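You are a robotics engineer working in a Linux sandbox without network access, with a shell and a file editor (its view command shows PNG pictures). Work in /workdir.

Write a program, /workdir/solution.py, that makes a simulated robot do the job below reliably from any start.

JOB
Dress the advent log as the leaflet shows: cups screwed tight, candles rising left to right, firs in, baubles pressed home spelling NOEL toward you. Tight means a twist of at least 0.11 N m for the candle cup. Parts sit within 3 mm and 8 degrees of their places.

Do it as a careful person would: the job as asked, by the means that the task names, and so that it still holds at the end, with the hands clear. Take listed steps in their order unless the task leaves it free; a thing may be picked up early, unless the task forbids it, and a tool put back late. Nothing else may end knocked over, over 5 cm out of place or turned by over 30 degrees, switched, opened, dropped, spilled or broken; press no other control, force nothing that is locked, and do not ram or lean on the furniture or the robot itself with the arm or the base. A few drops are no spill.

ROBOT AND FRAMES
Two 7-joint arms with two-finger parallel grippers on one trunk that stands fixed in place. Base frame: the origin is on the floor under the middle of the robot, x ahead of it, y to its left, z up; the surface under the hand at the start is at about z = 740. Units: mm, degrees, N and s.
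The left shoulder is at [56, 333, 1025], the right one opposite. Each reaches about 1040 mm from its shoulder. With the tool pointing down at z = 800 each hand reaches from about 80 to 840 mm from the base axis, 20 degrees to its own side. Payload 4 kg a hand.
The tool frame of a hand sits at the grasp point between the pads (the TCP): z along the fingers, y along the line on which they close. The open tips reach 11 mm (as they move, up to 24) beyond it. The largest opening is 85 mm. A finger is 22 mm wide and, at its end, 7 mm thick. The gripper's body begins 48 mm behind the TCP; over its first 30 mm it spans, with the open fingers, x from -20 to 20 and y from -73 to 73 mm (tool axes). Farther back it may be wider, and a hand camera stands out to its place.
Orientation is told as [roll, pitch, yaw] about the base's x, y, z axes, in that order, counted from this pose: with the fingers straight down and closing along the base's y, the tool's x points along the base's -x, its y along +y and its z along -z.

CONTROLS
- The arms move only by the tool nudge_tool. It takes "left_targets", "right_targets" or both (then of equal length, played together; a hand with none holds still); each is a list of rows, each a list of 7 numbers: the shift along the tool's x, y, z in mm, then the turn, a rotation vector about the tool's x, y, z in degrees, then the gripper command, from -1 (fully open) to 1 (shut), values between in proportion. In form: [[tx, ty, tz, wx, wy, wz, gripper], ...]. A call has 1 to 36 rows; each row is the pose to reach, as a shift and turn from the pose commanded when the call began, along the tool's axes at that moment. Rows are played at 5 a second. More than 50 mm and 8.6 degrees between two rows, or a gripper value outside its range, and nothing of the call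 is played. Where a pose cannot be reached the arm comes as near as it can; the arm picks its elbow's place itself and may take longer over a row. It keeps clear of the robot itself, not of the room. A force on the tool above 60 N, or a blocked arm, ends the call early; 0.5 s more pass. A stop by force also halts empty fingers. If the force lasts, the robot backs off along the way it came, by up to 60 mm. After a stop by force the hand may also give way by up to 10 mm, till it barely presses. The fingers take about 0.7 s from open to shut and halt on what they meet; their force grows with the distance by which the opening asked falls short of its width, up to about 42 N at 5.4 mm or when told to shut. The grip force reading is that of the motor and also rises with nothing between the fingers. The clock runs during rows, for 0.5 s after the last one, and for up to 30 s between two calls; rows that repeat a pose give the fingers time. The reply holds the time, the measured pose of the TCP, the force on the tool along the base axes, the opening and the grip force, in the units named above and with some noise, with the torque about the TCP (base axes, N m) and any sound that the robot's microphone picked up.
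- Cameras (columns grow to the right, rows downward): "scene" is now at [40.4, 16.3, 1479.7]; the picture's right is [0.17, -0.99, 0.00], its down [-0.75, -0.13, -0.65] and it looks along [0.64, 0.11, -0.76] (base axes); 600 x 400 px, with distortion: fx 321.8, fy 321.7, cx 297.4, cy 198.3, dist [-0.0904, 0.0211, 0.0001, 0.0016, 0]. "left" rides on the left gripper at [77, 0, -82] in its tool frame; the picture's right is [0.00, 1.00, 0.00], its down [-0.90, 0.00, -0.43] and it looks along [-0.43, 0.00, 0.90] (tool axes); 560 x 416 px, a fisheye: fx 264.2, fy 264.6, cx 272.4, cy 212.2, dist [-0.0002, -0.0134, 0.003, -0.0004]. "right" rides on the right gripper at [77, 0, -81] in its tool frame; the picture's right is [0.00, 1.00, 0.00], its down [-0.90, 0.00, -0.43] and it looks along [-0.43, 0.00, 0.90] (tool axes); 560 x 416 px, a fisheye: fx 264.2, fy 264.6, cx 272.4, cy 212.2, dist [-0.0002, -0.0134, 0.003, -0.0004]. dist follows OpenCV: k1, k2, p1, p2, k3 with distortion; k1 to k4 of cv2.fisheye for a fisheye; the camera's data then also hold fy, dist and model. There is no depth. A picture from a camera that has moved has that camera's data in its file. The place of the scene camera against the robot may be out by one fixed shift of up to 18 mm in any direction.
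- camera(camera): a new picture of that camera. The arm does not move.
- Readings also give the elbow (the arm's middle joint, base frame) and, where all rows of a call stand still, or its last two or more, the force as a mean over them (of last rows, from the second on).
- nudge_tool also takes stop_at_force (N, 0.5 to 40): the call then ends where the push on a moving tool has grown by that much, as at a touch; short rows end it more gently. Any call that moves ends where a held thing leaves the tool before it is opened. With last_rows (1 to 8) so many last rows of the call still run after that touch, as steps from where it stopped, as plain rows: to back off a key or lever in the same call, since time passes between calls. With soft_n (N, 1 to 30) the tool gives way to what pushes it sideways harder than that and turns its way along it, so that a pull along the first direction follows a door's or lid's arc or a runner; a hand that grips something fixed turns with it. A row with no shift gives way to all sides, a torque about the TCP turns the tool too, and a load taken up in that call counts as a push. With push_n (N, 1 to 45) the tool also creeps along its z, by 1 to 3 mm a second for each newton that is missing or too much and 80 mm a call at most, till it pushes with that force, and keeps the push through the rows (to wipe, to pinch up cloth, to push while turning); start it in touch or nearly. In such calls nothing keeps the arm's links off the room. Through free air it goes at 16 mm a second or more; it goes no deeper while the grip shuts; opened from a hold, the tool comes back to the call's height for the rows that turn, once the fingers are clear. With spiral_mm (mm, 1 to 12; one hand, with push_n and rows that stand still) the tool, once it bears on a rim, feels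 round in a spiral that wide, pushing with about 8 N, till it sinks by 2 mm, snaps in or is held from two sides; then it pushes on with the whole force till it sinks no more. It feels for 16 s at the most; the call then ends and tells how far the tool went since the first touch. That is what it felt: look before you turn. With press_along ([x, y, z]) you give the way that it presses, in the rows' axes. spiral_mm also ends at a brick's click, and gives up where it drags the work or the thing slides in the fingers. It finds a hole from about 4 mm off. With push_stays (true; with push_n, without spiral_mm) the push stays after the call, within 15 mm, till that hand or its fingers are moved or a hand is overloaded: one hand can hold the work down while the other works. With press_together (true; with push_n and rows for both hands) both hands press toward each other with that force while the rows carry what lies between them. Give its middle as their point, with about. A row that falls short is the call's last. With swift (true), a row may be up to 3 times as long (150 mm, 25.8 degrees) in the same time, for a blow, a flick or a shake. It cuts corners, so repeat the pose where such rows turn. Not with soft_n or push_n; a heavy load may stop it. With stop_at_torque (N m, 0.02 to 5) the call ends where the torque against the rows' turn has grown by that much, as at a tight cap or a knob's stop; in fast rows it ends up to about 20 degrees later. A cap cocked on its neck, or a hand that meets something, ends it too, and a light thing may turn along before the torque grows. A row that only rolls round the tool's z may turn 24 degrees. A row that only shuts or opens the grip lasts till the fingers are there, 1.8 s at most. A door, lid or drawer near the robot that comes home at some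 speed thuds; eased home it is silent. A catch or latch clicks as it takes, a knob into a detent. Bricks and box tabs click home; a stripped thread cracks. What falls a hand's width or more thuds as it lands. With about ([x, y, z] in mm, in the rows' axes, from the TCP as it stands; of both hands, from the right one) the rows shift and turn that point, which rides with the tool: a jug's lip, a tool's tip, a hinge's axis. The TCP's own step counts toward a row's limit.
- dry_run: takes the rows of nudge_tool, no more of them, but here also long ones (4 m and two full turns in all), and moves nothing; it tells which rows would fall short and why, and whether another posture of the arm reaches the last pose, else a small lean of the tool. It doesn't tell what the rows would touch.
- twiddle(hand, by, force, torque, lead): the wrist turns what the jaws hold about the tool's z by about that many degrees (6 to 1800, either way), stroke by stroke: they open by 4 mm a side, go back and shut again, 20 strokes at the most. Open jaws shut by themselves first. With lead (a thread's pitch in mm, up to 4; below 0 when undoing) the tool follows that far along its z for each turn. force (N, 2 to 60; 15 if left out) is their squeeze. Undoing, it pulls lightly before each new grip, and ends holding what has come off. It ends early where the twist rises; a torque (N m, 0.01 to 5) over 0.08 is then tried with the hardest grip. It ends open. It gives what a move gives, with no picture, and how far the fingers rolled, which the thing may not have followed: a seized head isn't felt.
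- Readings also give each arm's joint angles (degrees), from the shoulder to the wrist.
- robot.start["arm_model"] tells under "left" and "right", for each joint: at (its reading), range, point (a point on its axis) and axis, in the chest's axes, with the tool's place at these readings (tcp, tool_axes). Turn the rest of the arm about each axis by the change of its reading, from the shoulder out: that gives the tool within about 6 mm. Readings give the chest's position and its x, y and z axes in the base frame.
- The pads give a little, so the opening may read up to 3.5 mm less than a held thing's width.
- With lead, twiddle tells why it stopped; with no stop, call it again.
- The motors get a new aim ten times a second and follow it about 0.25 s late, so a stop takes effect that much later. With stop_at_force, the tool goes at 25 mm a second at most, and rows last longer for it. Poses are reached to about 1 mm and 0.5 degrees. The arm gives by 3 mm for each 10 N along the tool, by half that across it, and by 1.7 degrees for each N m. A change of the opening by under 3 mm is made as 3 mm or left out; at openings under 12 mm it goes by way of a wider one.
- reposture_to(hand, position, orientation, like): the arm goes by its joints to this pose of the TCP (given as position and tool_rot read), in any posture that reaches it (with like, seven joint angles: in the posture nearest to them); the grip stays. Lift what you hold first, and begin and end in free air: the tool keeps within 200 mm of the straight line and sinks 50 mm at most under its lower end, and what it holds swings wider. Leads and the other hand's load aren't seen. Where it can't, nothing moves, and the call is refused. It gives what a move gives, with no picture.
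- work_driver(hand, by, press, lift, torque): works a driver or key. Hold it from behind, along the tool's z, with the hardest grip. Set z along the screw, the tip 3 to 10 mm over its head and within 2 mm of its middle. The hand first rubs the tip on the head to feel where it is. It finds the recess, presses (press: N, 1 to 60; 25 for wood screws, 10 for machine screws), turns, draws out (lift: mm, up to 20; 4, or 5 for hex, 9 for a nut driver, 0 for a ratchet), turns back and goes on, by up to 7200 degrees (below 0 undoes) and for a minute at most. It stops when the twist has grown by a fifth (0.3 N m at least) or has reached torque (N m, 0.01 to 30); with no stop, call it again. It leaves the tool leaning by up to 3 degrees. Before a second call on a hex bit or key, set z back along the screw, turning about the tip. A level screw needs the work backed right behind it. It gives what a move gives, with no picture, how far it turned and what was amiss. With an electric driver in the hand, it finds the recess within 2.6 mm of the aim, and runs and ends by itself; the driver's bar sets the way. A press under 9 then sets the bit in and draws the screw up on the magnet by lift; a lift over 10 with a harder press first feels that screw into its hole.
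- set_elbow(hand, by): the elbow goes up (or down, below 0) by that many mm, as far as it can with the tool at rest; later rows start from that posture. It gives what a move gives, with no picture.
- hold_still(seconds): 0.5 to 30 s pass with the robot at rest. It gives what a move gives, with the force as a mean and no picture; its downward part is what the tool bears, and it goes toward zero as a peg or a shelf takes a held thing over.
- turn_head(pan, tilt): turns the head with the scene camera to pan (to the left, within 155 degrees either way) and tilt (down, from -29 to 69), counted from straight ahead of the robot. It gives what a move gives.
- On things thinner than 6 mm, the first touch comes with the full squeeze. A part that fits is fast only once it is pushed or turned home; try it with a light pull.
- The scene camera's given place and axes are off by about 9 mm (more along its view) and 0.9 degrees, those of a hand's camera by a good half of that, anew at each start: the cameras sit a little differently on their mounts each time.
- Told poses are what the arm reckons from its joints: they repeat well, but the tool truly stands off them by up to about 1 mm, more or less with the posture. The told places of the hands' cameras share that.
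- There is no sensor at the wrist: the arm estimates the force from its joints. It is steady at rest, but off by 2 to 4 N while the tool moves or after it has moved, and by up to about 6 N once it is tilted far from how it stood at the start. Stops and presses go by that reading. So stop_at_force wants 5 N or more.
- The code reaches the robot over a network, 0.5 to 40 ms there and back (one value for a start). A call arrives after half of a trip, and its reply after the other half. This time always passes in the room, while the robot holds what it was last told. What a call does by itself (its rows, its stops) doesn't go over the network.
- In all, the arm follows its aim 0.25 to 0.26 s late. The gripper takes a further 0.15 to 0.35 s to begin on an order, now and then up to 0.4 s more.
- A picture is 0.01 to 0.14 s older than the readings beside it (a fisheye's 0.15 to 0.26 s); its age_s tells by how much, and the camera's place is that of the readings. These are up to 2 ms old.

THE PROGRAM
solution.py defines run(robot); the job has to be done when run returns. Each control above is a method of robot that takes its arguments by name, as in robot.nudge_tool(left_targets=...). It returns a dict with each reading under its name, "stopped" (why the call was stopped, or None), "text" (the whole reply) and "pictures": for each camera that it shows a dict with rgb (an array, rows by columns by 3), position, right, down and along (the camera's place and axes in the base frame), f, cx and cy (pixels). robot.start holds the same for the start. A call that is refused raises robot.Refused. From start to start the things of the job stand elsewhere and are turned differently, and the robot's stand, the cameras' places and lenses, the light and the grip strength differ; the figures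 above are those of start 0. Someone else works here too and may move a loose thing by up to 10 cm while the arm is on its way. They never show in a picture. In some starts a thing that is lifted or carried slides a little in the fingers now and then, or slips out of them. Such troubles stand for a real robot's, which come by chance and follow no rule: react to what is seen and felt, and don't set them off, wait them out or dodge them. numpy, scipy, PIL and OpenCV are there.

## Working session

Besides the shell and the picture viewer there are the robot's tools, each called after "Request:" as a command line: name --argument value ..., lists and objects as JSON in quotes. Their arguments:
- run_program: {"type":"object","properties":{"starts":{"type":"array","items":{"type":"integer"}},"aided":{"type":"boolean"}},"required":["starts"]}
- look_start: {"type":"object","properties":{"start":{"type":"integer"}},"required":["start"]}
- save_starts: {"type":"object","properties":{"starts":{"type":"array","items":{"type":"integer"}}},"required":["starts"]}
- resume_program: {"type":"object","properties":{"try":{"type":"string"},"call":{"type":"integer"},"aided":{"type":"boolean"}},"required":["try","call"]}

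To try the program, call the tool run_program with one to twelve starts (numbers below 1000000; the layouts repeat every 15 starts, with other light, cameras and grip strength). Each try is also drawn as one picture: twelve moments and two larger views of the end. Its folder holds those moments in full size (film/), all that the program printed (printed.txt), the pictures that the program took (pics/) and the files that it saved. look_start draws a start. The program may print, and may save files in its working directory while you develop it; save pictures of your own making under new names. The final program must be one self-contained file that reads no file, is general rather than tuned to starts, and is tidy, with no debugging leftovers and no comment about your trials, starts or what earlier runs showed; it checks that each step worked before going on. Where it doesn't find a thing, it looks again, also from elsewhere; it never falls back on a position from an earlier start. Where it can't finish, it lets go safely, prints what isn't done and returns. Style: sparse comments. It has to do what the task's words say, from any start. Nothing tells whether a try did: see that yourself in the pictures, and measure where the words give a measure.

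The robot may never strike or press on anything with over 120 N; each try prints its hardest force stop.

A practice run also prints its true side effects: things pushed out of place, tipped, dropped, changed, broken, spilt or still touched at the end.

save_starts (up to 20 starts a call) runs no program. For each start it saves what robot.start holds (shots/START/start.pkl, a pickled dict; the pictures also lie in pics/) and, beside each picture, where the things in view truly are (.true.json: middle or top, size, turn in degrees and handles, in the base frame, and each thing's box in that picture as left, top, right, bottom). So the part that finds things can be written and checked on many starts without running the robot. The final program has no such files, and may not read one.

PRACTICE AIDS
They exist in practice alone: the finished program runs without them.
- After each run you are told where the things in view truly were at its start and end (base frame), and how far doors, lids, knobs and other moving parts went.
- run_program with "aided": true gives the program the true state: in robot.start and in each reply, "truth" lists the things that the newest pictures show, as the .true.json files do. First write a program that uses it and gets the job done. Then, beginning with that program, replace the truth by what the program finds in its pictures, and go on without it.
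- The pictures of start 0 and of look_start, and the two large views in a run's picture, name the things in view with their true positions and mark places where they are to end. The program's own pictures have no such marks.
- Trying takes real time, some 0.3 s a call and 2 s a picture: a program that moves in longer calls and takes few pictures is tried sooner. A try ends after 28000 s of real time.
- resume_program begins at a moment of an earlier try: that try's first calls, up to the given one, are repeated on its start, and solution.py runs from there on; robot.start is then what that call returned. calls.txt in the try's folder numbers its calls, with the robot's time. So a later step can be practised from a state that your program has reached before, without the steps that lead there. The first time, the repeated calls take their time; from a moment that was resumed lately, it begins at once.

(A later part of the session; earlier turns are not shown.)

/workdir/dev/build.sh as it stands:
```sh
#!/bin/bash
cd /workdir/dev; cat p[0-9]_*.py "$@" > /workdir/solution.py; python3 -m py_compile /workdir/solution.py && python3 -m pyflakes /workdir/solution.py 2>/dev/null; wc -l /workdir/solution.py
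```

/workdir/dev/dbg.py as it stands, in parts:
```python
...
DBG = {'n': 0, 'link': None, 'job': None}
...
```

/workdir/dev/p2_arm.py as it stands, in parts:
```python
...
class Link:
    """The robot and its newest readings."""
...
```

```bash
cd /workdir/dev && cat p8_job.py
```

```text
# ---------------------------------------------------------------- the job

# Where to try for a hole: x is the way in which a part can have slid between the pads.
POKES = [(0, 0), (1.5, 0), (-1.5, 0), (0, 1.2), (0, -1.2), (3, 0), (-3, 0), (0, 2.4), (0, -2.4),
         *itertools.product((1.8, -1.8), (1.4, -1.4)), (4.5, 0), (-4.5, 0)]


class Job:
    ATTEMPTS = 5

    def __init__(self, robot):
        self.link, self.table = Link(robot), Table()
        self.left, self.right = self.hands = [Hand(self.link, name, self.table) for name in ('left', 'right')]
        self.views, self.hindrances, self.mishap = [], [], None

    def other(self, hand):
        return self.left if hand is self.right else self.right

    def use(self, hand):
        self.other(hand).park()
        return hand

    def hand_for(self, thing):
        return self.right if isinstance(thing, (Cup, Candle)) else self.left

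    def hand_near(self, thing):
        """The hand whose job a part is, unless the part lies too far over on the other side."""
        hand = self.hand_for(thing)
        over = hand.side * thing.middle[1] < 0 and not hand.reaches(thing.middle + 60 * UP, tool(-hand.side * 100))
        return self.other(hand) if over else hand

    # ---- looking

    def overview(self):
        for hand in self.hands:
            hand.park()
        self.views = [hand.look() for hand in self.hands]
        return self.views

    def survey(self):
        self.table.read(self.overview())

    def find_log(self):
        self.overview()
        for views in self.vantages(vec(600, 0, TABLE)):
            self.table.find_boards(views)
            if self.table.log:
                return self.calibrate([(20, 15, 290), (55, 10, 230), (90, 15, 210), (35, 30, 220)])
        raise Trouble('the log is not in sight')

    def calibrate(self, angles):
        for hand in self.hands:
            self.use(hand).calibrate(angles)

    def follow(self, hand, view, board, spot):
        """Looks for a board in a hand's picture; returns how far a spot of it had moved."""
        before = board.place(spot)
        if self.table.track(board, view, spot) is None:
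            self.table.find_boards([view, self.other(hand).look()])
            self.table.track(board, view, spot)
        return norm(board.place(spot) - before)

    def measure(self, thing, views):
        if not thing.find_again(views, self.table.around(thing)):
            raise Trouble(f'the {thing.name} is no longer where it was seen')

    def vantages(self, near):
        """The pictures of the survey, then closer ones of one region of the table after the other."""
        yield self.views
        regions = [vec(x, y, TABLE) for x in (400, 660) for y in (-340, -110, 110, 340)]
        for spot in sorted(regions, key=lambda spot: norm(spot - near)):
            hand = self.use(self.left if spot[1] > 0 else self.right)
            yield [hand.peer(spot, -hand.side * 50, -5, 300)]

    def find(self, model):
        """A loose part like the model, and close pictures of it; after a mishap, the part nearest to that."""
        table, tried = self.table, []
        near = self.hand_for(model).shoulder if self.mishap is None else self.mishap
        for views in self.vantages(near):
            guesses = table.like(model)
            if self.mishap is not None or not guesses:
                guesses = guesses + table.strays(views, model)
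            for thing in sorted(guesses, key=lambda thing: norm(thing.middle - near))[:5]:
                if all(norm((thing.middle - old)[:2]) > 25 for old in tried):
                    tried.append(thing.middle)
                    table.forget(thing)
                    table.things.append(thing)
                    with contextlib.suppress(Trouble):
                        return thing, self.study(thing)
                    table.forget(thing)
        raise Trouble(f'no {model.name} for this place is in sight')

    def study(self, thing):
        """Measures a loose part from close by, however it lies; returns the pictures that it took."""
        hand, table = self.use(self.hand_near(thing)), self.table
        if thing.holder:
            yaw = azimuth(thing.front) + (140 if isinstance(thing, Candle) else 190)
            views = [hand.peer(thing.point(thing.length - 28), yaw, 24, 88 + thing.length)]
            if thing.holder == PickRack.name:
                table.track(table.pick_rack, views[0])
            if thing.find_again(views, table.around(thing)):
                return views
            thing.sink(0).holder = None
        views = [hand.peer(thing.middle, -hand.side * 40, -18, 170)]
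        if isinstance(thing, Bauble):
            thing.foot = thing.foot + (table.floor()[cell_of(thing.middle)] + thing.RADIUS - thing.middle[2]) * UP
            self.measure(thing, views)
            thing.find_pin(views + self.views)
        else:
            self.examine(hand, thing, views)
        table.find_clutter(self.views + views)
        return views

    def examine(self, hand, thing, views):
        """Works out how a stray cup, candle or fir lies, from a picture from above and three from the sides."""
        others = self.table.solids([thing])
        centre = thing.centre_in(views, thing.point(10), others)
        views += [hand.peer(centre + 15 * UP, -hand.side * yaw, 22, 190) for yaw in (100, 25, -45)]
        if not thing.search(views, thing.centre_in(views, centre, others), self.table.around(thing)):
            raise Trouble(f'that is no {thing.name}')
        thing.rest_on(self.table.floor()[cell_of(thing.middle)])
        if isinstance(thing, Candle):
            thing.R = stance(thing.axis, vec(-0.1, 0, 1))
        if isinstance(thing, Cup):
            if thing.axis @ (UP if abs(thing.axis[2]) > 0.5 else hand.shoulder - thing.middle) < 0:
                thing.flip()
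            ends = [view for view in views if unit(view.origin - thing.middle) @ thing.axis > 0.55]
            if not thing.hollow(ends or [hand.peer(thing.middle, azimuth(thing.axis) + 180, 30, 160)]):
                thing.flip()

    # ---- gripping

    def first_clear(self, hand, thing, poses, give=0.0, opening=None):
        """The first of the poses that the hand reaches, and can come down to without touching anything else."""
        heights, poses = self.table.heights([thing]), hand.within_arm(poses, give)
        for margin in (5, 3, 1):
            grown = ndimage.maximum_filter(heights, margin)
            for p, R in poses:
                if hand.headroom(p, R, opening or thing.span(p, R) + thing.SPARE, grown) > 1.2:
                    return p, R
        return None

    def pick(self, hand, thing, grips, views):
        """Hovers over a part, measures it again from there, and lifts it by the first good one of its grips."""
        for _ in range(3):
            grip = self.first_clear(self.use(hand), thing, grips(), thing.GIVE)
            if grip is None:
                raise Trouble(f'the {thing.name} cannot be gripped where it is')
            p, R = grip
            hand.opening = thing.span(p, R) + thing.SPARE
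            hand.go(hand.within_reach(p + 62 * UP, R), R)
            if thing.span(p, R) != Fir.width:
                self.measure(thing, [hand.look(), *views])
            alike = [(q, S) for q, S in hand.within_arm(grips(), thing.GIVE)
                     if norm(rotvec_of(R.T @ S)) < 9 and norm(q - p) < 12]
            grip = self.first_clear(hand, thing, alike)
            if grip:
                p, R = grip
                hand.move(hand.within_reach(p + 36 * UP, R), R, rest=0)
                hand.grasp(thing, p, R)
                if not hand.shift(26 * UP, step=9.0, rest=0):
                    raise Trouble(f'the {thing.name} did not come up')
                return
        raise Trouble(f'the {thing.name} does not stay where it was seen')

    def take(self, thing, views):
        """Picks a part up so that it can be set upright, and returns the hand; if it lies badly it is laid anew."""
        for _ in range(6):
            hand = self.hand_near(thing) if isinstance(thing, Fir) else self.hand_for(thing)
            if self.first_clear(hand, thing, thing.grips(), thing.GIVE):
                self.pick(hand, thing, thing.grips, views)
                return hand
            self.set_aside(thing, views)
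            views = self.study(thing)
        raise Trouble(f'the {thing.name} cannot be laid so that it can be taken')

    def set_aside(self, thing, views, avoid=False):
        near = self.hand_near(thing)
        for hand in (near, self.other(near)):
            if self.first_clear(hand, thing, thing.loose_grips(), thing.GIVE):
                self.pick(hand, thing, thing.loose_grips, views)
                return self.put_down(hand, avoid)
        self.rake(self.use(near), thing)

    def rake(self, hand, thing):
        """Drags a part that cannot be gripped toward open ground, under the shut fingertips."""
        def promise(yaw):
            topples = isinstance(thing, Fir) * abs(heading(yaw) @ thing.front)
            return np.mean([room[cell_of(body + far * heading(yaw))] for far in (15, 35)]) + 15 * topples

        heights, body = self.table.heights([thing]), thing.body()
        room = np.minimum(room_around(abs(heights - body[:, 2].min()) > 5), 40)
        touch = thing.middle if isinstance(thing, Bauble) else thing.point(thing.BALANCE * thing.length)
        p = at_height(touch, body[:, 2].max() + tip_reach(0))
        for yaw in sorted(range(0, 360, 20), key=promise, reverse=True):
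            for R in (tool(yaw + back, lean) for lean in (0, 15, -15) for back in (0, 180)):
                start = p - tip_reach(0) * (UP + R[:, 2])
                way = [(start + far * heading(yaw), R) for far in (0, 18, 36)]
                if all(hand.reaches(*pose) and hand.headroom(*pose, 0, heights) > 0 for pose in way):
                    hand.opening = 0.0
                    hand.go(start + 12 * UP, R)
                    hand.shift((touch[2] - body[:, 2].max() - 20) * UP, step=2.0, stop_at_force=6, rest=0)
                    hand.shift(-1.5 * UP, rest=0)
                    hand.shift(36 * heading(yaw), step=4.0, stop_at_force=20, rest=0)
                    hand.shift(45 * UP)
                    thing.foot = thing.foot + 20 * heading(yaw)
                    return
        raise Trouble(f'the {thing.name} cannot be got at where it is')

    def put_down(self, hand, avoid=False):
        """Sets the held part on a free place, if it lies with its top outward; the other hand's goes to the middle."""
        thing, rest, owner = hand.carried(), hand.resting(), self.hand_for(hand.held)
        spot = self.table.free_spot(vec(425, hand.side * 335) if hand is owner else vec(370, 0), 65, avoid)
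        first = yaw_of(hand.aim[1]) if rest[2, 2] > 0.9 else owner.side * 90 - azimuth(rest[:, 2])
        body, foot = ((points - thing.middle) @ thing.R for points in (thing.body(), thing.foot))
        poses = []
        for R in (turn([0, 0, yaw]) @ R for R in (rest, tool(0) @ hand.hold[1]) for yaw in by_nearness(first)):
            poses.append(hand.placing(spot + R @ foot + (2 - (body @ R[2]).min()) * UP, R))
        pose = self.first_clear(hand, thing, poses, opening=hand.gap + 12)
        if pose is None:
            raise Trouble(f'there is no way to put the {thing.name} down')
        p, R = pose
        hand.go(p + 14 * UP, R, rest=0)
        hand.check_grip()
        hand.move(p - 8 * UP, step=2.0, stop_at_force=6, rest=0)
        thing.holder = None
        self.table.things.append(hand.carried())
        hand.let_go(12)

    def hand_over(self, giver):
        """Passes a fir that is held by its edges to the other hand, which takes it by its faces."""
        taker = self.other(giver)
        upper = -np.sign(giver.hold[1][2, 0])
        for x, slope, yaw in itertools.product((400, 450, 350, 500), (45, 35, 55), (0, 180)):
            tip, foot = turn([taker.side * (slope - 90), 0, 0]), vec(x, -25 * taker.side, 935)
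            give = giver.placing(foot, tip @ turn([0, 0, -90 * taker.side * upper]))
            p, R = foot + 72 * tip[:, 2], tip @ tool(yaw)
            if giver.reaches(*give) and taker.reaches(p, R) and taker.reaches(p - 60 * R[:, 2], R):
                break
        else:
            raise Trouble('the fir cannot be passed to the other hand')
        giver.go(*give)
        taker.opening = Fir.width + Fir.SPARE + 6
        taker.go(p - 60 * R[:, 2], R)
        giver.check_grip()
        fir = giver.carried()
        taker.grasp(fir, fir.point(72), R)
        giver.let_go()
        return self.use(taker)

    # ---- the log

    def bring_log(self):
        table = self.table
        for _ in range(8):
            self.survey()
            between = np.mean([board.pose[1] for board in table.boards[1:]] or [0])
            route = table.log_route(vec(490, np.clip(between, -40, 60)))
            if norm(route[-1, :2] - table.log.pose[:2]) < 30 and abs(wrap(table.log.yaw + 90)) < 3:
                return
            swept = np.min([Log(*pose).clearance(GRID) for pose in route], 0)
            swept = np.minimum(swept, Log(*route[-1]).clearance(GRID) - 14)
            for thing in [t for t in table.things if not t.holder and swept[cell_of(t.body())].min() < 16]:
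                tries = sum(norm(thing.middle - old) < 15 for old in self.hindrances)
                self.hindrances.append(thing.middle)
                if tries < 3:
                    doubtful = tries or isinstance(thing, Bauble) or self.mishap is not None
                    self.set_aside(thing, self.study(thing) if doubtful else [], swept < 12)
            for hand in self.hands:
                hand.park()
            self.drag_log(route)
        raise Trouble('the log does not come to its place')

    def plan_drag(self, route):
        """A pinch of an outer stud for each hand, and how many poses of the route the two can follow."""
        def ways(hand, stud):
            found = []
            for yaw, lean in itertools.product(range(0, 360, 20), (8, -8, 20, -20)):
                poses, roll = [], None
                for pose in route:
                    poses.append(Log(*pose).pinch(stud, yaw, lean))
                    q = hand.posture(*poses[-1])
                    if q is None or (roll is not None and abs(q[6] - roll) > 70):
                        poses.pop()
                        break
                    roll = q[6]
                found.append(((stud, yaw, lean), [hand.balls(*pose, 24) for pose in poses]))
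            return [way for way in found if len(way[1]) > 1 and hand.reaches(*hover(hand, way[0]))]

        def hover(hand, pinch):
            p, R = self.table.log.pinch(*pinch)
            return hand.within_reach(p + 60 * UP, R), R

        best = (0, None, 0)
        for studs in itertools.permutations((Log.studs[0], Log.studs[3])):
            uncrossed = [np.subtract(*Log(*pose).place(studs)[:, 1]) > -45 for pose in route]
< truncated lines 299-360 >
            view = hand.look()
            if self.follow(hand, view, seat.board, seat.spot) < 6:
                break
        self.check_hold(hand, view, seat)

    def check_hold(self, hand, view, seat):
        thing = hand.carried()
        if isinstance(thing, Bauble):
            thing.refit(view, hand.pose()[1])
        if seat.board is self.table.log and isinstance(thing, (Candle, Bauble)):
            if thing.read_front([view]) < thing.LEGIBLE and isinstance(thing, Bauble):
                raise Trouble('the letter has turned out of sight')
        hand.attach(thing)

    def poke(self, hand, seat, pose, offset):
        """Lowers the held part beside the middle of its seat; returns how far above its place it comes to rest."""
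        def level():
            return hand.carried().foot[2] - seat.foot[2]

        p, R = pose
        swings = isinstance(hand.held, Bauble)
        start = p + turn([0, 0, yaw_of(R)]) @ vec(*offset, 0) + (seat.depth + 3.5) * UP
        above = at_height(start, max(start[2], hand.aim[0][2]))
        if hand.play([(above, R), (start, R)], step=4.0, stop_at_force=9):
            hand.settle(start, R, 0.6)
            hand.move(at_height(hand.aim[0], p[2] - (0 if swings else 8)), step=1.2 if swings else 2.0,
                      stop_at_force=6, rest=0)
        if level() > 2.5 and not (swings and level() > seat.depth - 2.5):
            hand.press(10)
        hand.check_grip()
        return level()

    def insert(self, hand, seat, turns):
        """Puts the held part into its seat; unless it goes straight in, the hand feels for the rim and the hole."""
        self.offer(hand, seat, turns)
        pose = self.seated_pose(hand, seat, turns)
        if abs(self.poke(hand, seat, pose, (0, 0))) < 2.5:
            return
        hand.shift((seat.depth + 6) * UP, step=10.0, rest=0)
        hand.slipped(self.poke(hand, seat, pose, (0, 5)) - seat.depth)
        pose = self.seated_pose(hand, seat, turns)
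        for offset in POKES:
            hand.move(at_height(hand.aim[0], max(hand.aim[0][2], pose[0][2] + seat.depth) + 5), step=10.0, rest=0)
            if self.poke(hand, seat, pose, offset) < 0.4 * seat.depth:
                return
        raise Trouble(f'the {hand.held.name} does not go in')

    def leave(self, hand, seat):
        thing = hand.carried()
        thing.foot, thing.R, thing.holder = seat.foot, stance(UP, thing.front), seat.board.name
        hand.let_go()
        return thing.sink(seat.depth)

    def frontward(self):
        """Orientations of a part on the log, from facing the front to facing away."""
        return [turn([0, 0, aside]) @ facing(self.table.log) for aside in by_nearness(0)]

    def twist(self, hand, thing, angle):
        """Turns a standing part about its axis, by as much of the angle as there is room for."""
        top, opening = thing.point(thing.length - 13), thing.width + 11
        heights = ndimage.maximum_filter(self.table.heights([thing]), 3)
        for sweep, lean in itertools.product((angle, angle / 2, angle / 4), (0, 15)):
            for start in by_nearness(-sweep / 2):
                poses = [(top, tool(yaw, lean)) for yaw in np.linspace(start, start + sweep, 2 + int(abs(sweep) / 8))]
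                if all(hand.headroom(*pose, opening, heights) > 2 and hand.reaches(*pose) for pose in poses):
                    hand.opening = opening
                    hand.go(hand.within_reach(top + 45 * UP, poses[0][1]), poses[0][1])
                    hand.close_on(*poses[0], thing.width)
                    hand.play(poses[1:], rest=2)
                    hand.let_go()
                    return thing.rotate(turn([0, 0, sweep]), thing.foot)
        raise Trouble(f'there is no room to turn the {thing.name}')

    def face_on(self, hand, thing, yaw):
        return hand.peer(thing.point(thing.length - 25), yaw + 180, 28, 150)

    def turn_to_front(self, hand, thing, yaw, within, view):
        """Twists a standing part where it is, till its letter or numeral is seen to face a way."""
        for _ in range(12):
            off = wrap(azimuth(thing.front) - yaw) if thing.read_front([view]) > thing.LEGIBLE else 95.0
            if abs(off) < within:
                return view
            self.twist(hand, thing, -off)
            view = self.face_on(hand, thing, yaw)
            self.measure(thing, [view])
        raise Trouble(f'the front of the {thing.name} is not found')

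    # ---- the parts

    def fit_cup(self, seat, index):
        model = Cup(seat.board.place(seat.spot))
        cups = self.table.like(model)
        if cups and self.mishap is None:
            hand = self.take(min(cups, key=lambda cup: norm(cup.middle - self.right.shoulder)), [])
        else:
            hand = self.take(*self.find(model))
        self.insert(hand, seat, lambda: map(hand.upright, by_nearness(-30)))
        p, R = at_height(hand.carried().foot, seat.foot[2] + 27.5), tool(yaw_of(hand.aim[1]))
        hand.held = None
        if hand.off(p, R) > 1.5:
            hand.open_to(44)
            hand.move(p, R)
        self.screw(hand)
        hand.let_go(4)
        model.foot, model.holder = seat.board.place(seat.spot), seat.board.name
        return model

    def screw(self, hand):
        """Turns a cup down till it is tight; one that binds long before it can be down is started again."""
        total = 0.0
        for _ in range(8):
            turned, tight = hand.twiddle(1440, 0.2)
            total += turned
            if tight and total > 600:
                return
            if tight:
                hand.twiddle(-total - 60, 0.4)
                total = 0.0
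            elif total > 3000:
                break
        raise Trouble('the cup does not get tight')

    def fit_candle(self, seat, index):
        hand = self.take(*self.find(Candle(seat.foot, length=Candle.LENGTHS[index])))
        self.insert(hand, seat, self.frontward)
        hand.press(8)
        return self.leave(hand, seat)

    def fit_fir(self, seat, index):
        def turns():
            both = [facing(seat.board), turn([0, 0, 180]) @ facing(seat.board)]
            return sorted(both, key=lambda R: abs(wrap(yaw_of(R @ hand.hold[1].T) - (90 if index else -90))))

        hand = self.take(*self.find(Fir(seat.foot)))
        if hand.width != Fir.width:
            hand = self.hand_over(hand)
        self.insert(hand, seat, turns)
        hand.press(14)
        return self.leave(hand, seat)

    def stand_in_rack(self, hand):
        """Stands a bauble that was taken lying in a free hole of the rack."""
        table = self.table
        if not table.pick_rack:
            raise Trouble('the rack is not in sight')
        heights = ndimage.maximum_filter(table.heights(), 5)
        seats = [Seat(table.pick_rack, hole, 0, 14) for hole in PickRack.holes]
        free = [seat for seat in seats if all(norm((t.foot - seat.foot)[:2]) > 30 for t in table.things)]
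        for yaw, seat in itertools.product(by_nearness(90), free):
            pose = hand.placing(seat.foot, hand.upright(yaw))
            if hand.reaches(*pose) and hand.headroom(*pose, 56, heights) > 5:
                self.insert(hand, seat, lambda: map(hand.upright, by_nearness(yaw)))
                return table.things.append(self.leave(hand, seat))
        raise Trouble('no hole of the rack can be reached')

    def push_home(self, hand, ball):
        """Presses on a bauble with the shut fingertips, harder each time, till it snaps in."""
        poses = [(ball.point(ball.length + 24), tool(yaw)) for yaw in by_nearness(0)]
        pose = self.first_clear(hand, ball, poses, 8, opening=5)
        if pose is None:
            raise Trouble('there is no room to press the bauble home')
        snaps, hand.opening = self.link.snaps, 0.0
        hand.go(pose[0] + 14 * UP, pose[1])
        hand.shift(-22 * UP, step=2.0, stop_at_force=6, rest=0)
        for force in (25, 36, 45, 45):
            if self.link.snaps == snaps:
                hand.press(force)
        hand.shift(40 * UP, step=14.0)

    def start_bauble(self, hand, seat):
        """Sets a bauble's pin half way in and trues up the letter, which cannot be turned once it is home."""
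        half = Seat(seat.board, seat.spot, 0, seat.depth - 6)
        for _ in range(2):
            self.insert(hand, half, lambda: [facing(seat.board)])
            self.check_hold(hand, hand.look(), half)
            foot = hand.carried().foot
            if foot[2] < seat.board.top - 3:
                hand.move(*hand.placing(foot, facing(seat.board)))
                return hand.shift(-16 * UP, step=2.0, stop_at_force=6, rest=0)
        raise Trouble('the bauble does not go in')

    def pull_out(self, ball, seat):
        """Draws a bauble out of the log, while the other hand holds the nearer end of the log down."""
        log = seat.board
        helper = self.left if ball.foot[1] > log.pose[1] else self.right
        hand, corner = self.other(helper), log.place((np.sign(seat.spot[0]) * 166, -38), log.top + 14)
        leans = [tool(log.yaw + 90 - helper.side * yaw, lean) for yaw, lean in ((90, 40), (70, 40), (-90, -40))]
        hold = self.first_clear(helper, ball, [(corner - 24 * R[:, 2], R) for R in leans], opening=5)
        grip = self.first_clear(hand, ball, ball.grips())
        if hold is None or grip is None:
            raise Trouble('the letter is askew, and there is no room to draw the bauble out')
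        self.use(helper).opening = 0.0
        helper.go(*hold)
        helper.shift(-16 * UP, step=2.0, stop_at_force=6, rest=0)
        helper.press(40, push_stays=True)
        hand.opening = ball.width + ball.SPARE
        hand.go(hand.within_reach(grip[0] + 36 * UP, grip[1]), grip[1])
        hand.grasp(ball, *grip)
        hand.shift(40 * UP, step=3.0)
        helper.shift(30 * UP)

    def fit_bauble(self, seat, index):
        hand, table = self.left, self.table
        ball, views = self.find(Bauble(seat.foot, 'NOEL'[index]))
        if norm(ball.foot - seat.foot) < 10 and ball.holder:
            self.push_home(hand, ball)
            table.forget(ball)
            return ball
        if not ball.holder:
            self.stand_in_rack(self.take(ball, views))
            views = [self.face_on(hand, ball, 190)]
            self.measure(ball, views)
        self.turn_to_front(hand, ball, 190, 25, views[0])
        self.take(ball, [])
        snaps = self.link.snaps
        self.start_bauble(hand, seat)
        for force in (20, 32):
            if self.link.snaps == snaps:
                hand.press(force)
        self.leave(hand, seat)
        if self.link.snaps == snaps:
            self.push_home(hand, ball)
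        return ball

    def inspect(self, thing, seat):
        """Looks that a part stands in its seat, with its letter or numeral to the front."""
        hand, found = self.use(self.hand_for(thing)), False
        for aside in (0, 30, -30):
            if aside > 0:
                self.table.find_boards(self.overview())
            view = self.face_on(hand, thing, seat.board.yaw - 90 + aside)
            self.table.track(seat.board, view, seat.spot)
            thing.foot, yaw = seat.foot, seat.board.yaw - 90
            if thing.find_again([view], self.table.around(thing)) and norm(thing.foot - seat.foot) < 4.5:
                if isinstance(thing, Candle):
                    self.turn_to_front(hand, thing, yaw, 4.5, view)
                thing.foot, found = seat.foot, True
                if not isinstance(thing, Bauble) or abs(wrap(azimuth(thing.front) - yaw)) < 6.5:
                    return
        if found:
            self.pull_out(thing, seat)
            raise Trouble('the letter stood askew')
        self.table.forget(thing)
        self.mishap = seat.foot
        raise Trouble(f'the {thing.name} does not stand in its place')

    def dress(self, name, index):
        table = self.table
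        seat = table.log.seat(name, index)
        if name == 'candle' and ('cup', index) not in table.fitted:
            raise Trouble('its cup is missing')
        if (name, index) not in table.fitted:
            self.survey()
            fit = {'cup': self.fit_cup, 'candle': self.fit_candle, 'fir': self.fit_fir, 'bauble': self.fit_bauble}[name]
            thing = fit(seat, index)
            table.fitted[name, index], self.mishap = thing, None
        if name != 'cup':
            self.inspect(table.fitted[name, index], seat)

    # ---- the order of things

    def recover(self):
        """Frees the hands after a mishap; what one of them still holds is set down."""
        for hand in self.hands:
            hand.aim = hand.pose()
            if hand.held or hand.aim[0][2] < 860:
                self.mishap = hand.aim[0]
        for hand in sorted(self.hands, key=lambda hand: bool(hand.held)):
            with contextlib.suppress(Trouble):
                if hand.held:
                    hand.shift(30 * UP, step=10.0, rest=2)
                    hand.check_grip()
                    self.put_down(hand)
                    self.mishap = hand.aim[0]
            with contextlib.suppress(Trouble):
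                if hand.held and hand.holds():
                    hand.shift(-300 * UP, step=5.0, stop_at_force=7)
                if hand.gap < 80:
                    hand.let_go(12)
                hand.held = None
                hand.park()

    def attempt(self, title, step, *arguments):
        for _ in range(self.ATTEMPTS):
            try:
                step(*arguments)
                return True
            except Trouble as trouble:
                print(f'{title}: {trouble}')
                self.recover()
        return False

    def dress_all(self, name, order):
        """Does one step of the leaflet; a part that fails gets a second turn after the others."""
        failed = [index for index in order if not self.attempt(f'{name} {index + 1}', self.dress, name, index)]
        return [f'{name} {index + 1}' for index in failed
                if not self.attempt(f'{name} {index + 1}', self.dress, name, index)]

    def run(self):
        undone = ['everything']
        if self.attempt('finding the log', self.find_log) and self.attempt('placing the log', self.bring_log):
            self.attempt('looking at the log', self.calibrate, [(-25, 0, 150), (45, 5, 260), (125, 0, 160)])
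            lying = {ball.letter for ball in self.table.things if isinstance(ball, Bauble) and not ball.holder}
            steps = [('candle', (3, 2, 1, 0)), ('fir', (1, 0)),
                     ('bauble', sorted(range(4), key=lambda index: 'NOEL'[index] in lying))]
            undone = self.dress_all('cup', range(4))
            for step in steps:
                self.dress_all(*step)
            undone += [title for step in steps for title in self.dress_all(*step)]
        self.attempt('clearing the hands', self.overview)
        print(f'Not done: {", ".join(undone)}' if undone else 'The log is dressed.')


def run(robot):
    Job(robot).run()
```

```bash
cd /workdir/dev && cat >> sab.py <<'EOF'
_call2 = Link.call
def call2(self, control, **k):
    if DBG['n'] > 3000: raise RuntimeError('practice cap')
    return _call2(self, control, **k)
Link.call = call2
EOF
./build.sh dbg.py sab.py; sed -n 296,362p p8_job.py; cat k.py
```

```text
2336 /workdir/solution.py
        best = (0, None, 0)
        for studs in itertools.permutations((Log.studs[0], Log.studs[3])):
            uncrossed = [np.subtract(*Log(*pose).place(studs)[:, 1]) > -45 for pose in route]
            for (left, a), (right, b) in itertools.product(*map(ways, self.hands, studs)):
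                room = np.minimum.accumulate([apart(*pair) * ok for *pair, ok in zip(a, b, uncrossed)] + [-1.0])
                count = int(np.argmax(room < 4))
                score = count + min(room[count - 1], 45) / 15 - (abs(left[2]) + abs(right[2])) / 20
                best = max(best, (score, (left, right), count), key=lambda entry: entry[0])
        if best[2] < min(len(route), 4):
            raise Trouble('the studs of the log are out of reach')
        return best[1:]

    def drag_log(self, route):
        """Slides the log by its outer studs, as far along the route as the arms go."""
        log = self.table.log
        pinches, count = self.plan_drag(route)
        for hand, pinch in zip(self.hands, pinches):
            p, R = log.pinch(*pinch)
            hand.opening = 26
            hand.go(hand.within_reach(p + 60 * UP, R), R)
            if self.follow(hand, hand.look(), log, pinch[0]) > 12:
                return self.release_log()
            p, R = log.pinch(*pinch)
            hand.move(p + 16 * UP, R, rest=0)
            hand.close_on(p, R, 5.5)
        route = route[:count] + log.pose - route[0]
        route = np.array([np.interp(np.arange(0, count - 0.9, 0.5), range(count), column) for column in route.T]).T
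        for first in range(0, len(route), 30):
            spins = [(turn([0, 0, pose[2] - log.yaw]), at_height(pose, 0)) for pose in route[first:first + 30]]
            ways = [[(to + spin @ (hand.aim[0] - at_height(log.pose, 0)), spin @ hand.aim[1]) for spin, to in spins]
                    for hand in self.hands]
            rows = {f'{hand.name}_targets': hand.rows(way) for hand, way in zip(self.hands, ways)}
            stopped = self.link.call('nudge_tool', **rows)['stopped']
            for hand, way in zip(self.hands, ways):
                hand.aim = hand.pose() if stopped else way[-1]
            reached = np.argmin([norm(p - self.left.aim[0]) for p, _ in ways[0]]) if stopped else len(spins) - 1
            self.table.move_board(log, route[first + reached])
            if stopped:
                break
        self.release_log()

    def release_log(self):
        for hand in self.hands:
            if hand.gap < 15:
                hand.open_to(24)
        for hand in self.hands:
            if hand.aim[0][2] < Log.top + 60:
                hand.move(hand.within_reach(hand.aim[0] + 45 * UP, hand.aim[1]), rest=0)

    # ---- putting parts into their seats

    def seated_pose(self, hand, seat, turns):
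        heights = self.table.heights()
        for R in turns():
            pose = hand.placing(seat.foot, R)
            if hand.reaches(*pose) and hand.headroom(*pose, hand.gap + 8, heights) > 0:
                return pose
        raise Trouble(f'the {hand.held.name} cannot be brought to its place')

    def offer(self, hand, seat, turns):
        """Carries the held part to over its seat, and measures where the seat is and how the part is held."""
        for _ in range(3):
            p, R = self.seated_pose(hand, seat, turns)
            hand.go(hand.within_reach(p + (seat.depth + 32) * UP, R), R)
            hand.check_grip()
            view = hand.look()
            if self.follow(hand, view, seat.board, seat.spot) < 6:
import sys,re
run=sys.argv[1]; a,b=(int(x) for x in sys.argv[2:4]) if len(sys.argv)>3 else (0,99999)
pat=sys.argv[4] if len(sys.argv)>4 else 'SABO|!!|pull out'
out=[];seen={}
for l in open(f'/workdir/runs/{run}/notes.txt'):
    m=re.match(r'\[(\d+) \d+s\] (.*)',l)
    if not m or not a<=int(m[1])<=b or not re.search(pat,l): continue
    t=m[2]
    for x,y in (('SABOTAGE drop','DROP'),('SABOTAGE ',''),(' is no longer where it was seen',' GONE'),(' has left the fingers',' LEFT'),(' cannot be gripped where it is',' NOGRIP'),('tilt ','t'),('yaw ','y'),(' for this place is in sight',' SEEN'),('!! ',''),('the ','')): t=t.replace(x,y)
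    if 'is missing' in t or t.endswith('LEFT') and out and 'DROP' in out[-1][1]: continue
    t=re.sub(r'(?<![\d.])-?\d+\.\d*(?=[ \]])',lambda m:m[0] if re.match(r'0\.\d\d',m[0]) else str(round(float(m[0]))),t); t=re.sub(' +',' ',t).replace('[ ','[').replace(' ]',']')[:100]
    key=re.sub(r'^\w+ \d: ','',t)
    if out and out[-1][3]==key: out[-1][2]+=1
    else: out.append([m[1],t,1,key])
print(' | '.join(f'{n} {t}'+(f' x{c}' if c>1 else '') for n,t,c,_ in out))
```

Request:
run_program --starts '[45,47,50,53,54,49]' --aided true

```text
start 45: the program ran to its end; ended at 2138 s after 858 calls; force stops 0; side effects: none; picture: runs/021_start45/film.png
truly, at the start (base frame, mm): birch log middle [650.0, 55.0, 768.0], turned -123.0 degrees; advent candle middle [719.0, -250.0, 775.0], turned -90.0 degrees; advent candle middle [783.0, -186.0, 783.0], turned -90.0 degrees; advent candle middle [719.0, -186.0, 790.0], turned -90.0 degrees; advent candle middle [783.0, -250.0, 798.0], turned -90.0 degrees; flat fir middle [768.0, 393.0, 794.0], turned -88.0 degrees; flat fir middle [771.0, 313.0, 794.0], turned -88.0 degrees; candle cup middle [557.0, -175.0, 754.0], turned -95.0 degrees; letter bauble middle [688.0, 316.0, 779.0], turned -88.0 degrees; candle cup middle [437.0, -261.0, 754.0], turned 57.0 degrees; letter bauble middle [482.0, 368.0, 757.0], turned -128.0 degrees; candle cup middle [630.0, -174.0, 754.0], turned -52.0 degrees; letter bauble middle [642.0, 470.0, 757.0], turned 6.0 degrees; candle cup middle [647.0, -247.0, 754.0], turned 112.0 degrees; letter bauble middle [412.0, 253.0, 757.0], turned 101.0 degrees; pick rack middle [687.0, 351.0, 750.0], turned -88.0 degrees
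truly, at the end (base frame, mm): birch log middle [493.0, 57.0, 768.0], turned -90.0 degrees; advent candle middle [523.0, 155.0, 830.0], turned -92.0 degrees; advent candle middle [523.0, 90.0, 838.0], turned -89.0 degrees; advent candle middle [523.0, 24.0, 845.0], turned -90.0 degrees; advent candle middle [523.0, -42.0, 853.0], turned -92.0 degrees; flat fir middle [493.0, -96.0, 819.0], turned 90.0 degrees; flat fir middle [494.0, 208.0, 819.0], turned 90.0 degrees; candle cup middle [523.0, 90.0, 799.0], turned -96.0 degrees; letter bauble middle [464.0, 156.0, 805.0], turned -90.0 degrees; candle cup middle [524.0, 156.0, 799.0], turned 58.0 degrees; letter bauble middle [463.0, 90.0, 805.0], turned -90.0 degrees; candle cup middle [523.0, 24.0, 799.0], turned -67.0 degrees; letter bauble middle [463.0, 24.0, 805.0], turned -90.0 degrees; candle cup middle [523.0, -42.0, 799.0], turned 103.0 degrees; letter bauble middle [463.0, -42.0, 805.0], turned -91.0 degrees
cup 2: the cup has left the fingers
cup 3: the cup has left the fingers
fir 1: the fir has left the fingers
bauble 4: the letter stood askew
The log is dressed.

start 47: the program ran to its end; ended at 3592 s after 1631 calls; force stops 0; side effects: log bauble on the floor; picture: runs/021_start47/film.png
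truly, at the start (base frame, mm): birch log middle [629.0, 50.0, 768.0], turned 51.0 degrees; advent candle middle [723.0, -271.0, 775.0], turned -87.0 degrees; advent candle middle [784.0, -204.0, 783.0], turned -87.0 degrees; advent candle middle [720.0, -207.0, 790.0], turned -87.0 degrees; advent candle middle [787.0, -267.0, 798.0], turned -87.0 degrees; flat fir middle [747.0, 355.0, 794.0], turned -90.0 degrees; flat fir middle [747.0, 275.0, 794.0], turned -90.0 degrees; candle cup middle [530.0, -226.0, 754.0], turned 62.0 degrees; letter bauble middle [665.0, 280.0, 779.0], turned -90.0 degrees; candle cup middle [473.0, -297.0, 754.0], turned -106.0 degrees; letter bauble middle [497.0, 313.0, 757.0], turned 74.0 degrees; candle cup middle [593.0, -173.0, 754.0], turned -77.0 degrees; letter bauble middle [715.0, 424.0, 757.0], turned 0.0 degrees; candle cup middle [652.0, -236.0, 754.0], turned -84.0 degrees; letter bauble middle [590.0, 280.0, 779.0], turned -90.0 degrees; pick rack middle [665.0, 315.0, 750.0], turned -90.0 degrees
truly, at the end (base frame, mm): birch log middle [485.0, 30.0, 768.0], turned -90.0 degrees; advent candle middle [515.0, 129.0, 830.0], turned 27.0 degrees; advent candle middle [515.0, 63.0, 838.0], turned 30.0 degrees; advent candle middle [514.0, -3.0, 845.0], turned -86.0 degrees; advent candle middle [514.0, -69.0, 853.0], turned -88.0 degrees; flat fir middle [485.0, 182.0, 819.0], turned 90.0 degrees; flat fir middle [484.0, -122.0, 819.0], turned 90.0 degrees; candle cup middle [515.0, 63.0, 799.0], turned 63.0 degrees; letter bauble middle [455.0, 129.0, 805.0], turned -88.0 degrees; candle cup middle [515.0, 129.0, 799.0], turned -105.0 degrees; candle cup middle [514.0, -3.0, 799.0], turned -144.0 degrees; letter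 bauble middle [454.0, -3.0, 805.0], turned -88.0 degrees; candle cup middle [514.0, -69.0, 799.0], turned 174.0 degrees; letter bauble middle [454.0, -69.0, 805.0], turned -90.0 degrees
cup 3: the cup has left the fingers
cup 4: the cup has left the fingers
candle 2: the candle has left the fingers
candle 1: the candle has left the fingers
Not done: bauble 2

start 50: the program ran to its end; ended at 3538 s after 1697 calls; force stops 0; side effects: none; picture: runs/021_start50/film.png
truly, at the start (base frame, mm): birch log middle [702.0, -83.0, 768.0], turned 104.0 degrees; advent candle middle [707.0, -401.0, 775.0], turned -80.0 degrees; advent candle middle [759.0, -327.0, 783.0], turned -80.0 degrees; advent candle middle [696.0, -338.0, 790.0], turned -80.0 degrees; advent candle middle [770.0, -390.0, 798.0], turned -80.0 degrees; flat fir middle [752.0, 251.0, 794.0], turned -91.0 degrees; flat fir middle [751.0, 171.0, 794.0], turned -91.0 degrees; candle cup middle [551.0, -186.0, 754.0], turned 163.0 degrees; letter bauble middle [669.0, 177.0, 779.0], turned -91.0 degrees; candle cup middle [422.0, -327.0, 754.0], turned 60.0 degrees; letter bauble middle [472.0, 312.0, 757.0], turned 94.0 degrees; candle cup middle [545.0, -293.0, 754.0], turned -106.0 degrees; letter bauble middle [626.0, 303.0, 763.0], turned 125.0 degrees; candle cup middle [606.0, -353.0, 754.0], turned -103.0 degrees; letter bauble middle [485.0, 131.0, 757.0], turned 108.0 degrees; pick rack middle [669.0, 212.0, 750.0], turned -91.0 degrees
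truly, at the end (base frame, mm): birch log middle [487.0, -72.0, 768.0], turned -92.0 degrees; advent candle middle [520.0, 25.0, 830.0], turned -92.0 degrees; advent candle middle [518.0, -40.0, 838.0], turned -89.0 degrees; advent candle middle [516.0, -106.0, 845.0], turned -88.0 degrees; advent candle middle [514.0, -172.0, 853.0], turned -92.0 degrees; flat fir middle [483.0, -225.0, 819.0], turned -92.0 degrees; flat fir middle [491.0, 80.0, 819.0], turned -92.0 degrees; candle cup middle [520.0, 26.0, 799.0], turned 164.0 degrees; letter bauble middle [460.0, 27.0, 805.0], turned -91.0 degrees; candle cup middle [516.0, -106.0, 799.0], turned 74.0 degrees; letter bauble middle [458.0, -39.0, 805.0], turned -89.0 degrees; candle cup middle [514.0, -172.0, 799.0], turned -104.0 degrees; letter bauble middle [456.0, -105.0, 805.0], turned -89.0 degrees; candle cup middle [518.0, -40.0, 799.0], turned -102.0 degrees; letter bauble middle [454.0, -171.0, 805.0], turned -90.0 degrees; tree topper middle [555.0, 620.0, 781.0], turned -90.0 degrees
cup 2: the cup has left the fingers
cup 3: the cup does not go in
cup 3: the cup does not go in
cup 3: the cup does not go in
The log is dressed.

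start 53: the program ran to its end; ended at 2770 s after 1173 calls; force stops 0; side effects: none; picture: runs/021_start53/film.png
truly, at the start (base frame, mm): birch log middle [671.0, 33.0, 768.0], turned -84.0 degrees; advent candle middle [741.0, -320.0, 775.0], turned -91.0 degrees; advent candle middle [806.0, -258.0, 783.0], turned -91.0 degrees; advent candle middle [742.0, -256.0, 790.0], turned -91.0 degrees; advent candle middle [805.0, -322.0, 798.0], turned -91.0 degrees; flat fir middle [779.0, 352.0, 794.0], turned -87.0 degrees; flat fir middle [783.0, 272.0, 794.0], turned -87.0 degrees; candle cup middle [421.0, -37.0, 754.0], turned -57.0 degrees; letter bauble middle [701.0, 273.0, 779.0], turned -87.0 degrees; candle cup middle [403.0, -183.0, 754.0], turned 148.0 degrees; letter bauble middle [483.0, 351.0, 757.0], turned -136.0 degrees; candle cup middle [507.0, -103.0, 754.0], turned -90.0 degrees; letter bauble middle [698.0, 343.0, 779.0], turned -87.0 degrees; candle cup middle [472.0, -246.0, 754.0], turned -178.0 degrees; letter bauble middle [517.0, 156.0, 757.0], turned -13.0 degrees; pick rack middle [699.0, 308.0, 750.0], turned -87.0 degrees
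truly, at the end (base frame, mm): birch log middle [492.0, 9.0, 768.0], turned -90.0 degrees; advent candle middle [522.0, 108.0, 830.0], turned -90.0 degrees; advent candle middle [522.0, 42.0, 838.0], turned -91.0 degrees; advent candle middle [521.0, -24.0, 845.0], turned -88.0 degrees; advent candle middle [521.0, -89.0, 853.0], turned -89.0 degrees; flat fir middle [493.0, 161.0, 819.0], turned -91.0 degrees; flat fir middle [491.0, -143.0, 819.0], turned -90.0 degrees; candle cup middle [523.0, 108.0, 799.0], turned -56.0 degrees; letter bauble middle [463.0, 109.0, 805.0], turned -90.0 degrees; candle cup middle [522.0, 42.0, 799.0], turned 149.0 degrees; letter bauble middle [462.0, 43.0, 805.0], turned -88.0 degrees; candle cup middle [521.0, -90.0, 799.0], turned -90.0 degrees; letter bauble middle [462.0, -23.0, 805.0], turned -89.0 degrees; candle cup middle [522.0, -24.0, 799.0], turned -177.0 degrees; letter bauble middle [461.0, -89.0, 805.0], turned -91.0 degrees
cup 3: the cup has left the fingers
candle 2: the candle has left the fingers
fir 2: the fir has left the fingers
fir 1: the fir has left the fingers
The log is dressed.

start 54: the program ran to its end; ended at 4056 s after 1773 calls; force stops 0; side effects: none; picture: runs/021_start54/film.png
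truly, at the start (base frame, mm): birch log middle [691.0, 18.0, 768.0], turned -79.0 degrees; advent candle middle [781.0, -308.0, 775.0], turned -86.0 degrees; advent candle middle [840.0, -239.0, 783.0], turned -86.0 degrees; advent candle middle [776.0, -244.0, 790.0], turned -86.0 degrees; advent candle middle [845.0, -303.0, 798.0], turned -86.0 degrees; flat fir middle [760.0, 340.0, 794.0], turned -91.0 degrees; flat fir middle [759.0, 260.0, 794.0], turned -91.0 degrees; candle cup middle [551.0, -296.0, 754.0], turned -160.0 degrees; letter bauble middle [677.0, 267.0, 779.0], turned -91.0 degrees; candle cup middle [368.0, -328.0, 754.0], turned -126.0 degrees; letter bauble middle [443.0, 373.0, 757.0], turned -83.0 degrees; candle cup middle [532.0, -149.0, 754.0], turned -94.0 degrees; letter bauble middle [723.0, 421.0, 757.0], turned -9.0 degrees; candle cup middle [560.0, -241.0, 754.0], turned -63.0 degrees; letter bauble middle [532.0, 91.0, 757.0], turned -140.0 degrees; pick rack middle [677.0, 302.0, 750.0], turned -91.0 degrees
truly, at the end (base frame, mm): birch log middle [488.0, 8.0, 768.0], turned -90.0 degrees; advent candle middle [518.0, 107.0, 830.0], turned 30.0 degrees; advent candle middle [518.0, 42.0, 838.0], turned -89.0 degrees; advent candle middle [519.0, -25.0, 845.0], turned -89.0 degrees; advent candle middle [519.0, -90.0, 853.0], turned 150.0 degrees; flat fir middle [489.0, -143.0, 819.0], turned -90.0 degrees; flat fir middle [580.0, 188.0, 765.0], turned -89.0 degrees; candle cup middle [519.0, -91.0, 799.0], turned -8.0 degrees; letter bauble middle [458.0, 107.0, 805.0], turned -88.0 degrees; candle cup middle [518.0, 107.0, 799.0], turned -125.0 degrees; letter bauble middle [458.0, 41.0, 805.0], turned -88.0 degrees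; candle cup middle [518.0, 41.0, 799.0], turned -92.0 degrees; letter bauble middle [458.0, -25.0, 805.0], turned -86.0 degrees; candle cup middle [518.0, -25.0, 799.0], turned -59.0 degrees; letter bauble middle [459.0, -91.0, 805.0], turned -88.0 degrees
cup 3: the right fingers closed to 0 mm instead of 30 mm
cup 4: the cup has left the fingers
cup 4: the cup cannot be laid so that it can be taken
candle 4: the candle has left the fingers
Not done: fir 1

start 49: the program ran to its end; ended at 2713 s after 1185 calls; force stops 0; side effects: log cup on the floor; picture: runs/021_start49/film.png
truly, at the start (base frame, mm): birch log middle [697.0, -65.0, 768.0], turned -104.0 degrees; advent candle middle [751.0, -373.0, 775.0], turned -117.0 degrees; advent candle middle [837.0, -346.0, 783.0], turned -117.0 degrees; advent candle middle [780.0, -316.0, 790.0], turned -117.0 degrees; advent candle middle [808.0, -403.0, 798.0], turned -117.0 degrees; flat fir middle [747.0, 255.0, 794.0], turned -90.0 degrees; flat fir middle [747.0, 175.0, 794.0], turned -90.0 degrees; candle cup middle [539.0, -174.0, 754.0], turned 180.0 degrees; letter bauble middle [665.0, 180.0, 779.0], turned -90.0 degrees; candle cup middle [546.0, -433.0, 754.0], turned -32.0 degrees; letter bauble middle [489.0, 329.0, 757.0], turned 75.0 degrees; candle cup middle [613.0, -365.0, 754.0], turned -116.0 degrees; letter bauble middle [665.0, 250.0, 779.0], turned -90.0 degrees; candle cup middle [605.0, -307.0, 754.0], turned -107.0 degrees; letter bauble middle [379.0, 156.0, 757.0], turned 100.0 degrees; pick rack middle [665.0, 215.0, 750.0], turned -90.0 degrees
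truly, at the end (base frame, mm): birch log middle [495.0, -78.0, 768.0], turned -91.0 degrees; advent candle middle [526.0, 20.0, 830.0], turned 27.0 degrees; advent candle middle [525.0, -46.0, 838.0], turned -89.0 degrees; advent candle middle [524.0, -112.0, 845.0], turned -89.0 degrees; advent candle middle [808.0, -403.0, 798.0], turned -117.0 degrees; flat fir middle [492.0, -230.0, 819.0], turned -91.0 degrees; flat fir middle [498.0, 74.0, 819.0], turned -91.0 degrees; candle cup middle [526.0, 20.0, 799.0], turned -179.0 degrees; letter bauble middle [466.0, 21.0, 805.0], turned -91.0 degrees; candle cup middle [525.0, -46.0, 799.0], turned -95.0 degrees; letter bauble middle [465.0, -45.0, 805.0], turned -90.0 degrees; letter bauble middle [464.0, -111.0, 805.0], turned -89.0 degrees; candle cup middle [524.0, -112.0, 799.0], turned -105.0 degrees; letter bauble middle [463.0, -177.0, 805.0], turned -92.0 degrees; tree topper middle [555.0, 620.0, 781.0], turned -90.0 degrees
cup 2: the cup has left the fingers
cup 3: the cup has left the fingers
cup 3: the right arm was stopped: stopped in row 1 (right hand): the held thing left the tool; the commanded p
cup 4: the cup has left the fingers
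Not done: cup 4, candle 4
```

```bash
cd /workdir/dev; for s in 45 47 50 53 54 49; do echo "--- $s"; python3 k.py 021_start$s; done
```

```text
--- 45
140 DROP cup [525 71 883] | 231 DROP cup [572 -67 883] | 484 DROP fir [593 247 917] | 711 askew | 730 pull out | 747 bauble 4: letter stood askew | 858 The log is dressed.
--- 47
200 DROP cup [529 -36 884] | 253 DROP cup [608 -183 884] | 416 DROP candle [528 49 935] | 495 DROP candle [643 -118 920] | 586 DROP fir [547 -7 918] | 739 DROP fir [457 114 917] | 862 askew | 882 pull out | 897 bauble 4: letter stood askew | 1003 DROP bauble [487 137 896] | 1037 bauble 2: no bauble SEEN x4 | 1164 bauble 3: left arm fell short of [504 131 897] | 1259 bauble 2: no bauble SEEN x15 | 1631 Not done: bauble 2
--- 50
256 DROP cup [509 -66 884] | 420 cup 3: cup does not go in x5 | 930 cup 3: cup GONE | 1108 DROP fir [692 146 917] | 1324 DROP bauble [527 111 896] | 1427 askew | 1445 pull out | 1457 bauble 2: letter stood askew | 1697 The log is dressed.
--- 53
196 DROP cup [519 -36 883] | 347 DROP candle [550 11 935] | 464 DROP fir [729 269 917] | 585 DROP fir [562 194 917] | 628 fir 1: left fingers closed to 5 mm instead of 30 mm | 709 DROP bauble [474 120 896] | 734 bauble 1: left arm was stopped: stopped in row 4 (left hand): held thing left tool; commanded pose i | 812 DROP bauble [578 164 896] | 961 askew | 978 pull out | 991 bauble 2: letter stood askew | 1173 The log is dressed.
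--- 54
172 cup 3: right fingers closed to 0 mm instead of 30 mm | 221 DROP cup [509 -130 884] | 331 cup 4: cup cannot be laid so that it can be taken | 414 DROP candle [748 -241 965] | 496 DROP candle [587 -85 950] | 651 candle 3: candle does not go in | 708 DROP candle [729 -143 935] | 772 DROP candle [647 -99 920] | 982 fir 2: fir does not go in | 1039 DROP fir [555 186 917] | 1089 fir 1: left arm cannot reach [591 188 841] | 1107 fir 1: reposture_to was refused: it found no way there; nothing moved x2 | 1140 fir 1: left arm cannot reach [591 188 841] x3 | 1189 fir 1: reposture_to was refused: it found no way there; nothing moved x2 | 1222 fir 1: left arm cannot reach [591 188 841] | 1245 askew | 1264 pull out | 1275 bauble 1: letter stood askew | 1539 fir 1: left fingers closed to 0 mm instead of 30 mm x10 | 1769 Not done: fir 1
--- 49
142 DROP cup [526 -76 884] | 246 DROP cup [580 -245 883] | 277 cup 3: right arm was stopped: stopped in row 1 (right hand): held thing left tool; commanded pose is | 330 DROP cup [581 -298 883] | 389 cup 4: right arm was stopped: stopped in row 5 (right hand): held thing left tool; commanded pose is | 413 cup 4: no cup SEEN x8 | 661 DROP candle [682 -252 920] | 720 DROP fir [574 -73 916] | 900 askew | 919 pull out | 932 bauble 2: letter stood askew | 1040 bauble 4: left arm was stopped: stopped in row 4 (left hand): held thing left tool; commanded pose i | 1058 bauble 4: bauble NOGRIP | 1185 Not done: cup 4, candle 4
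```

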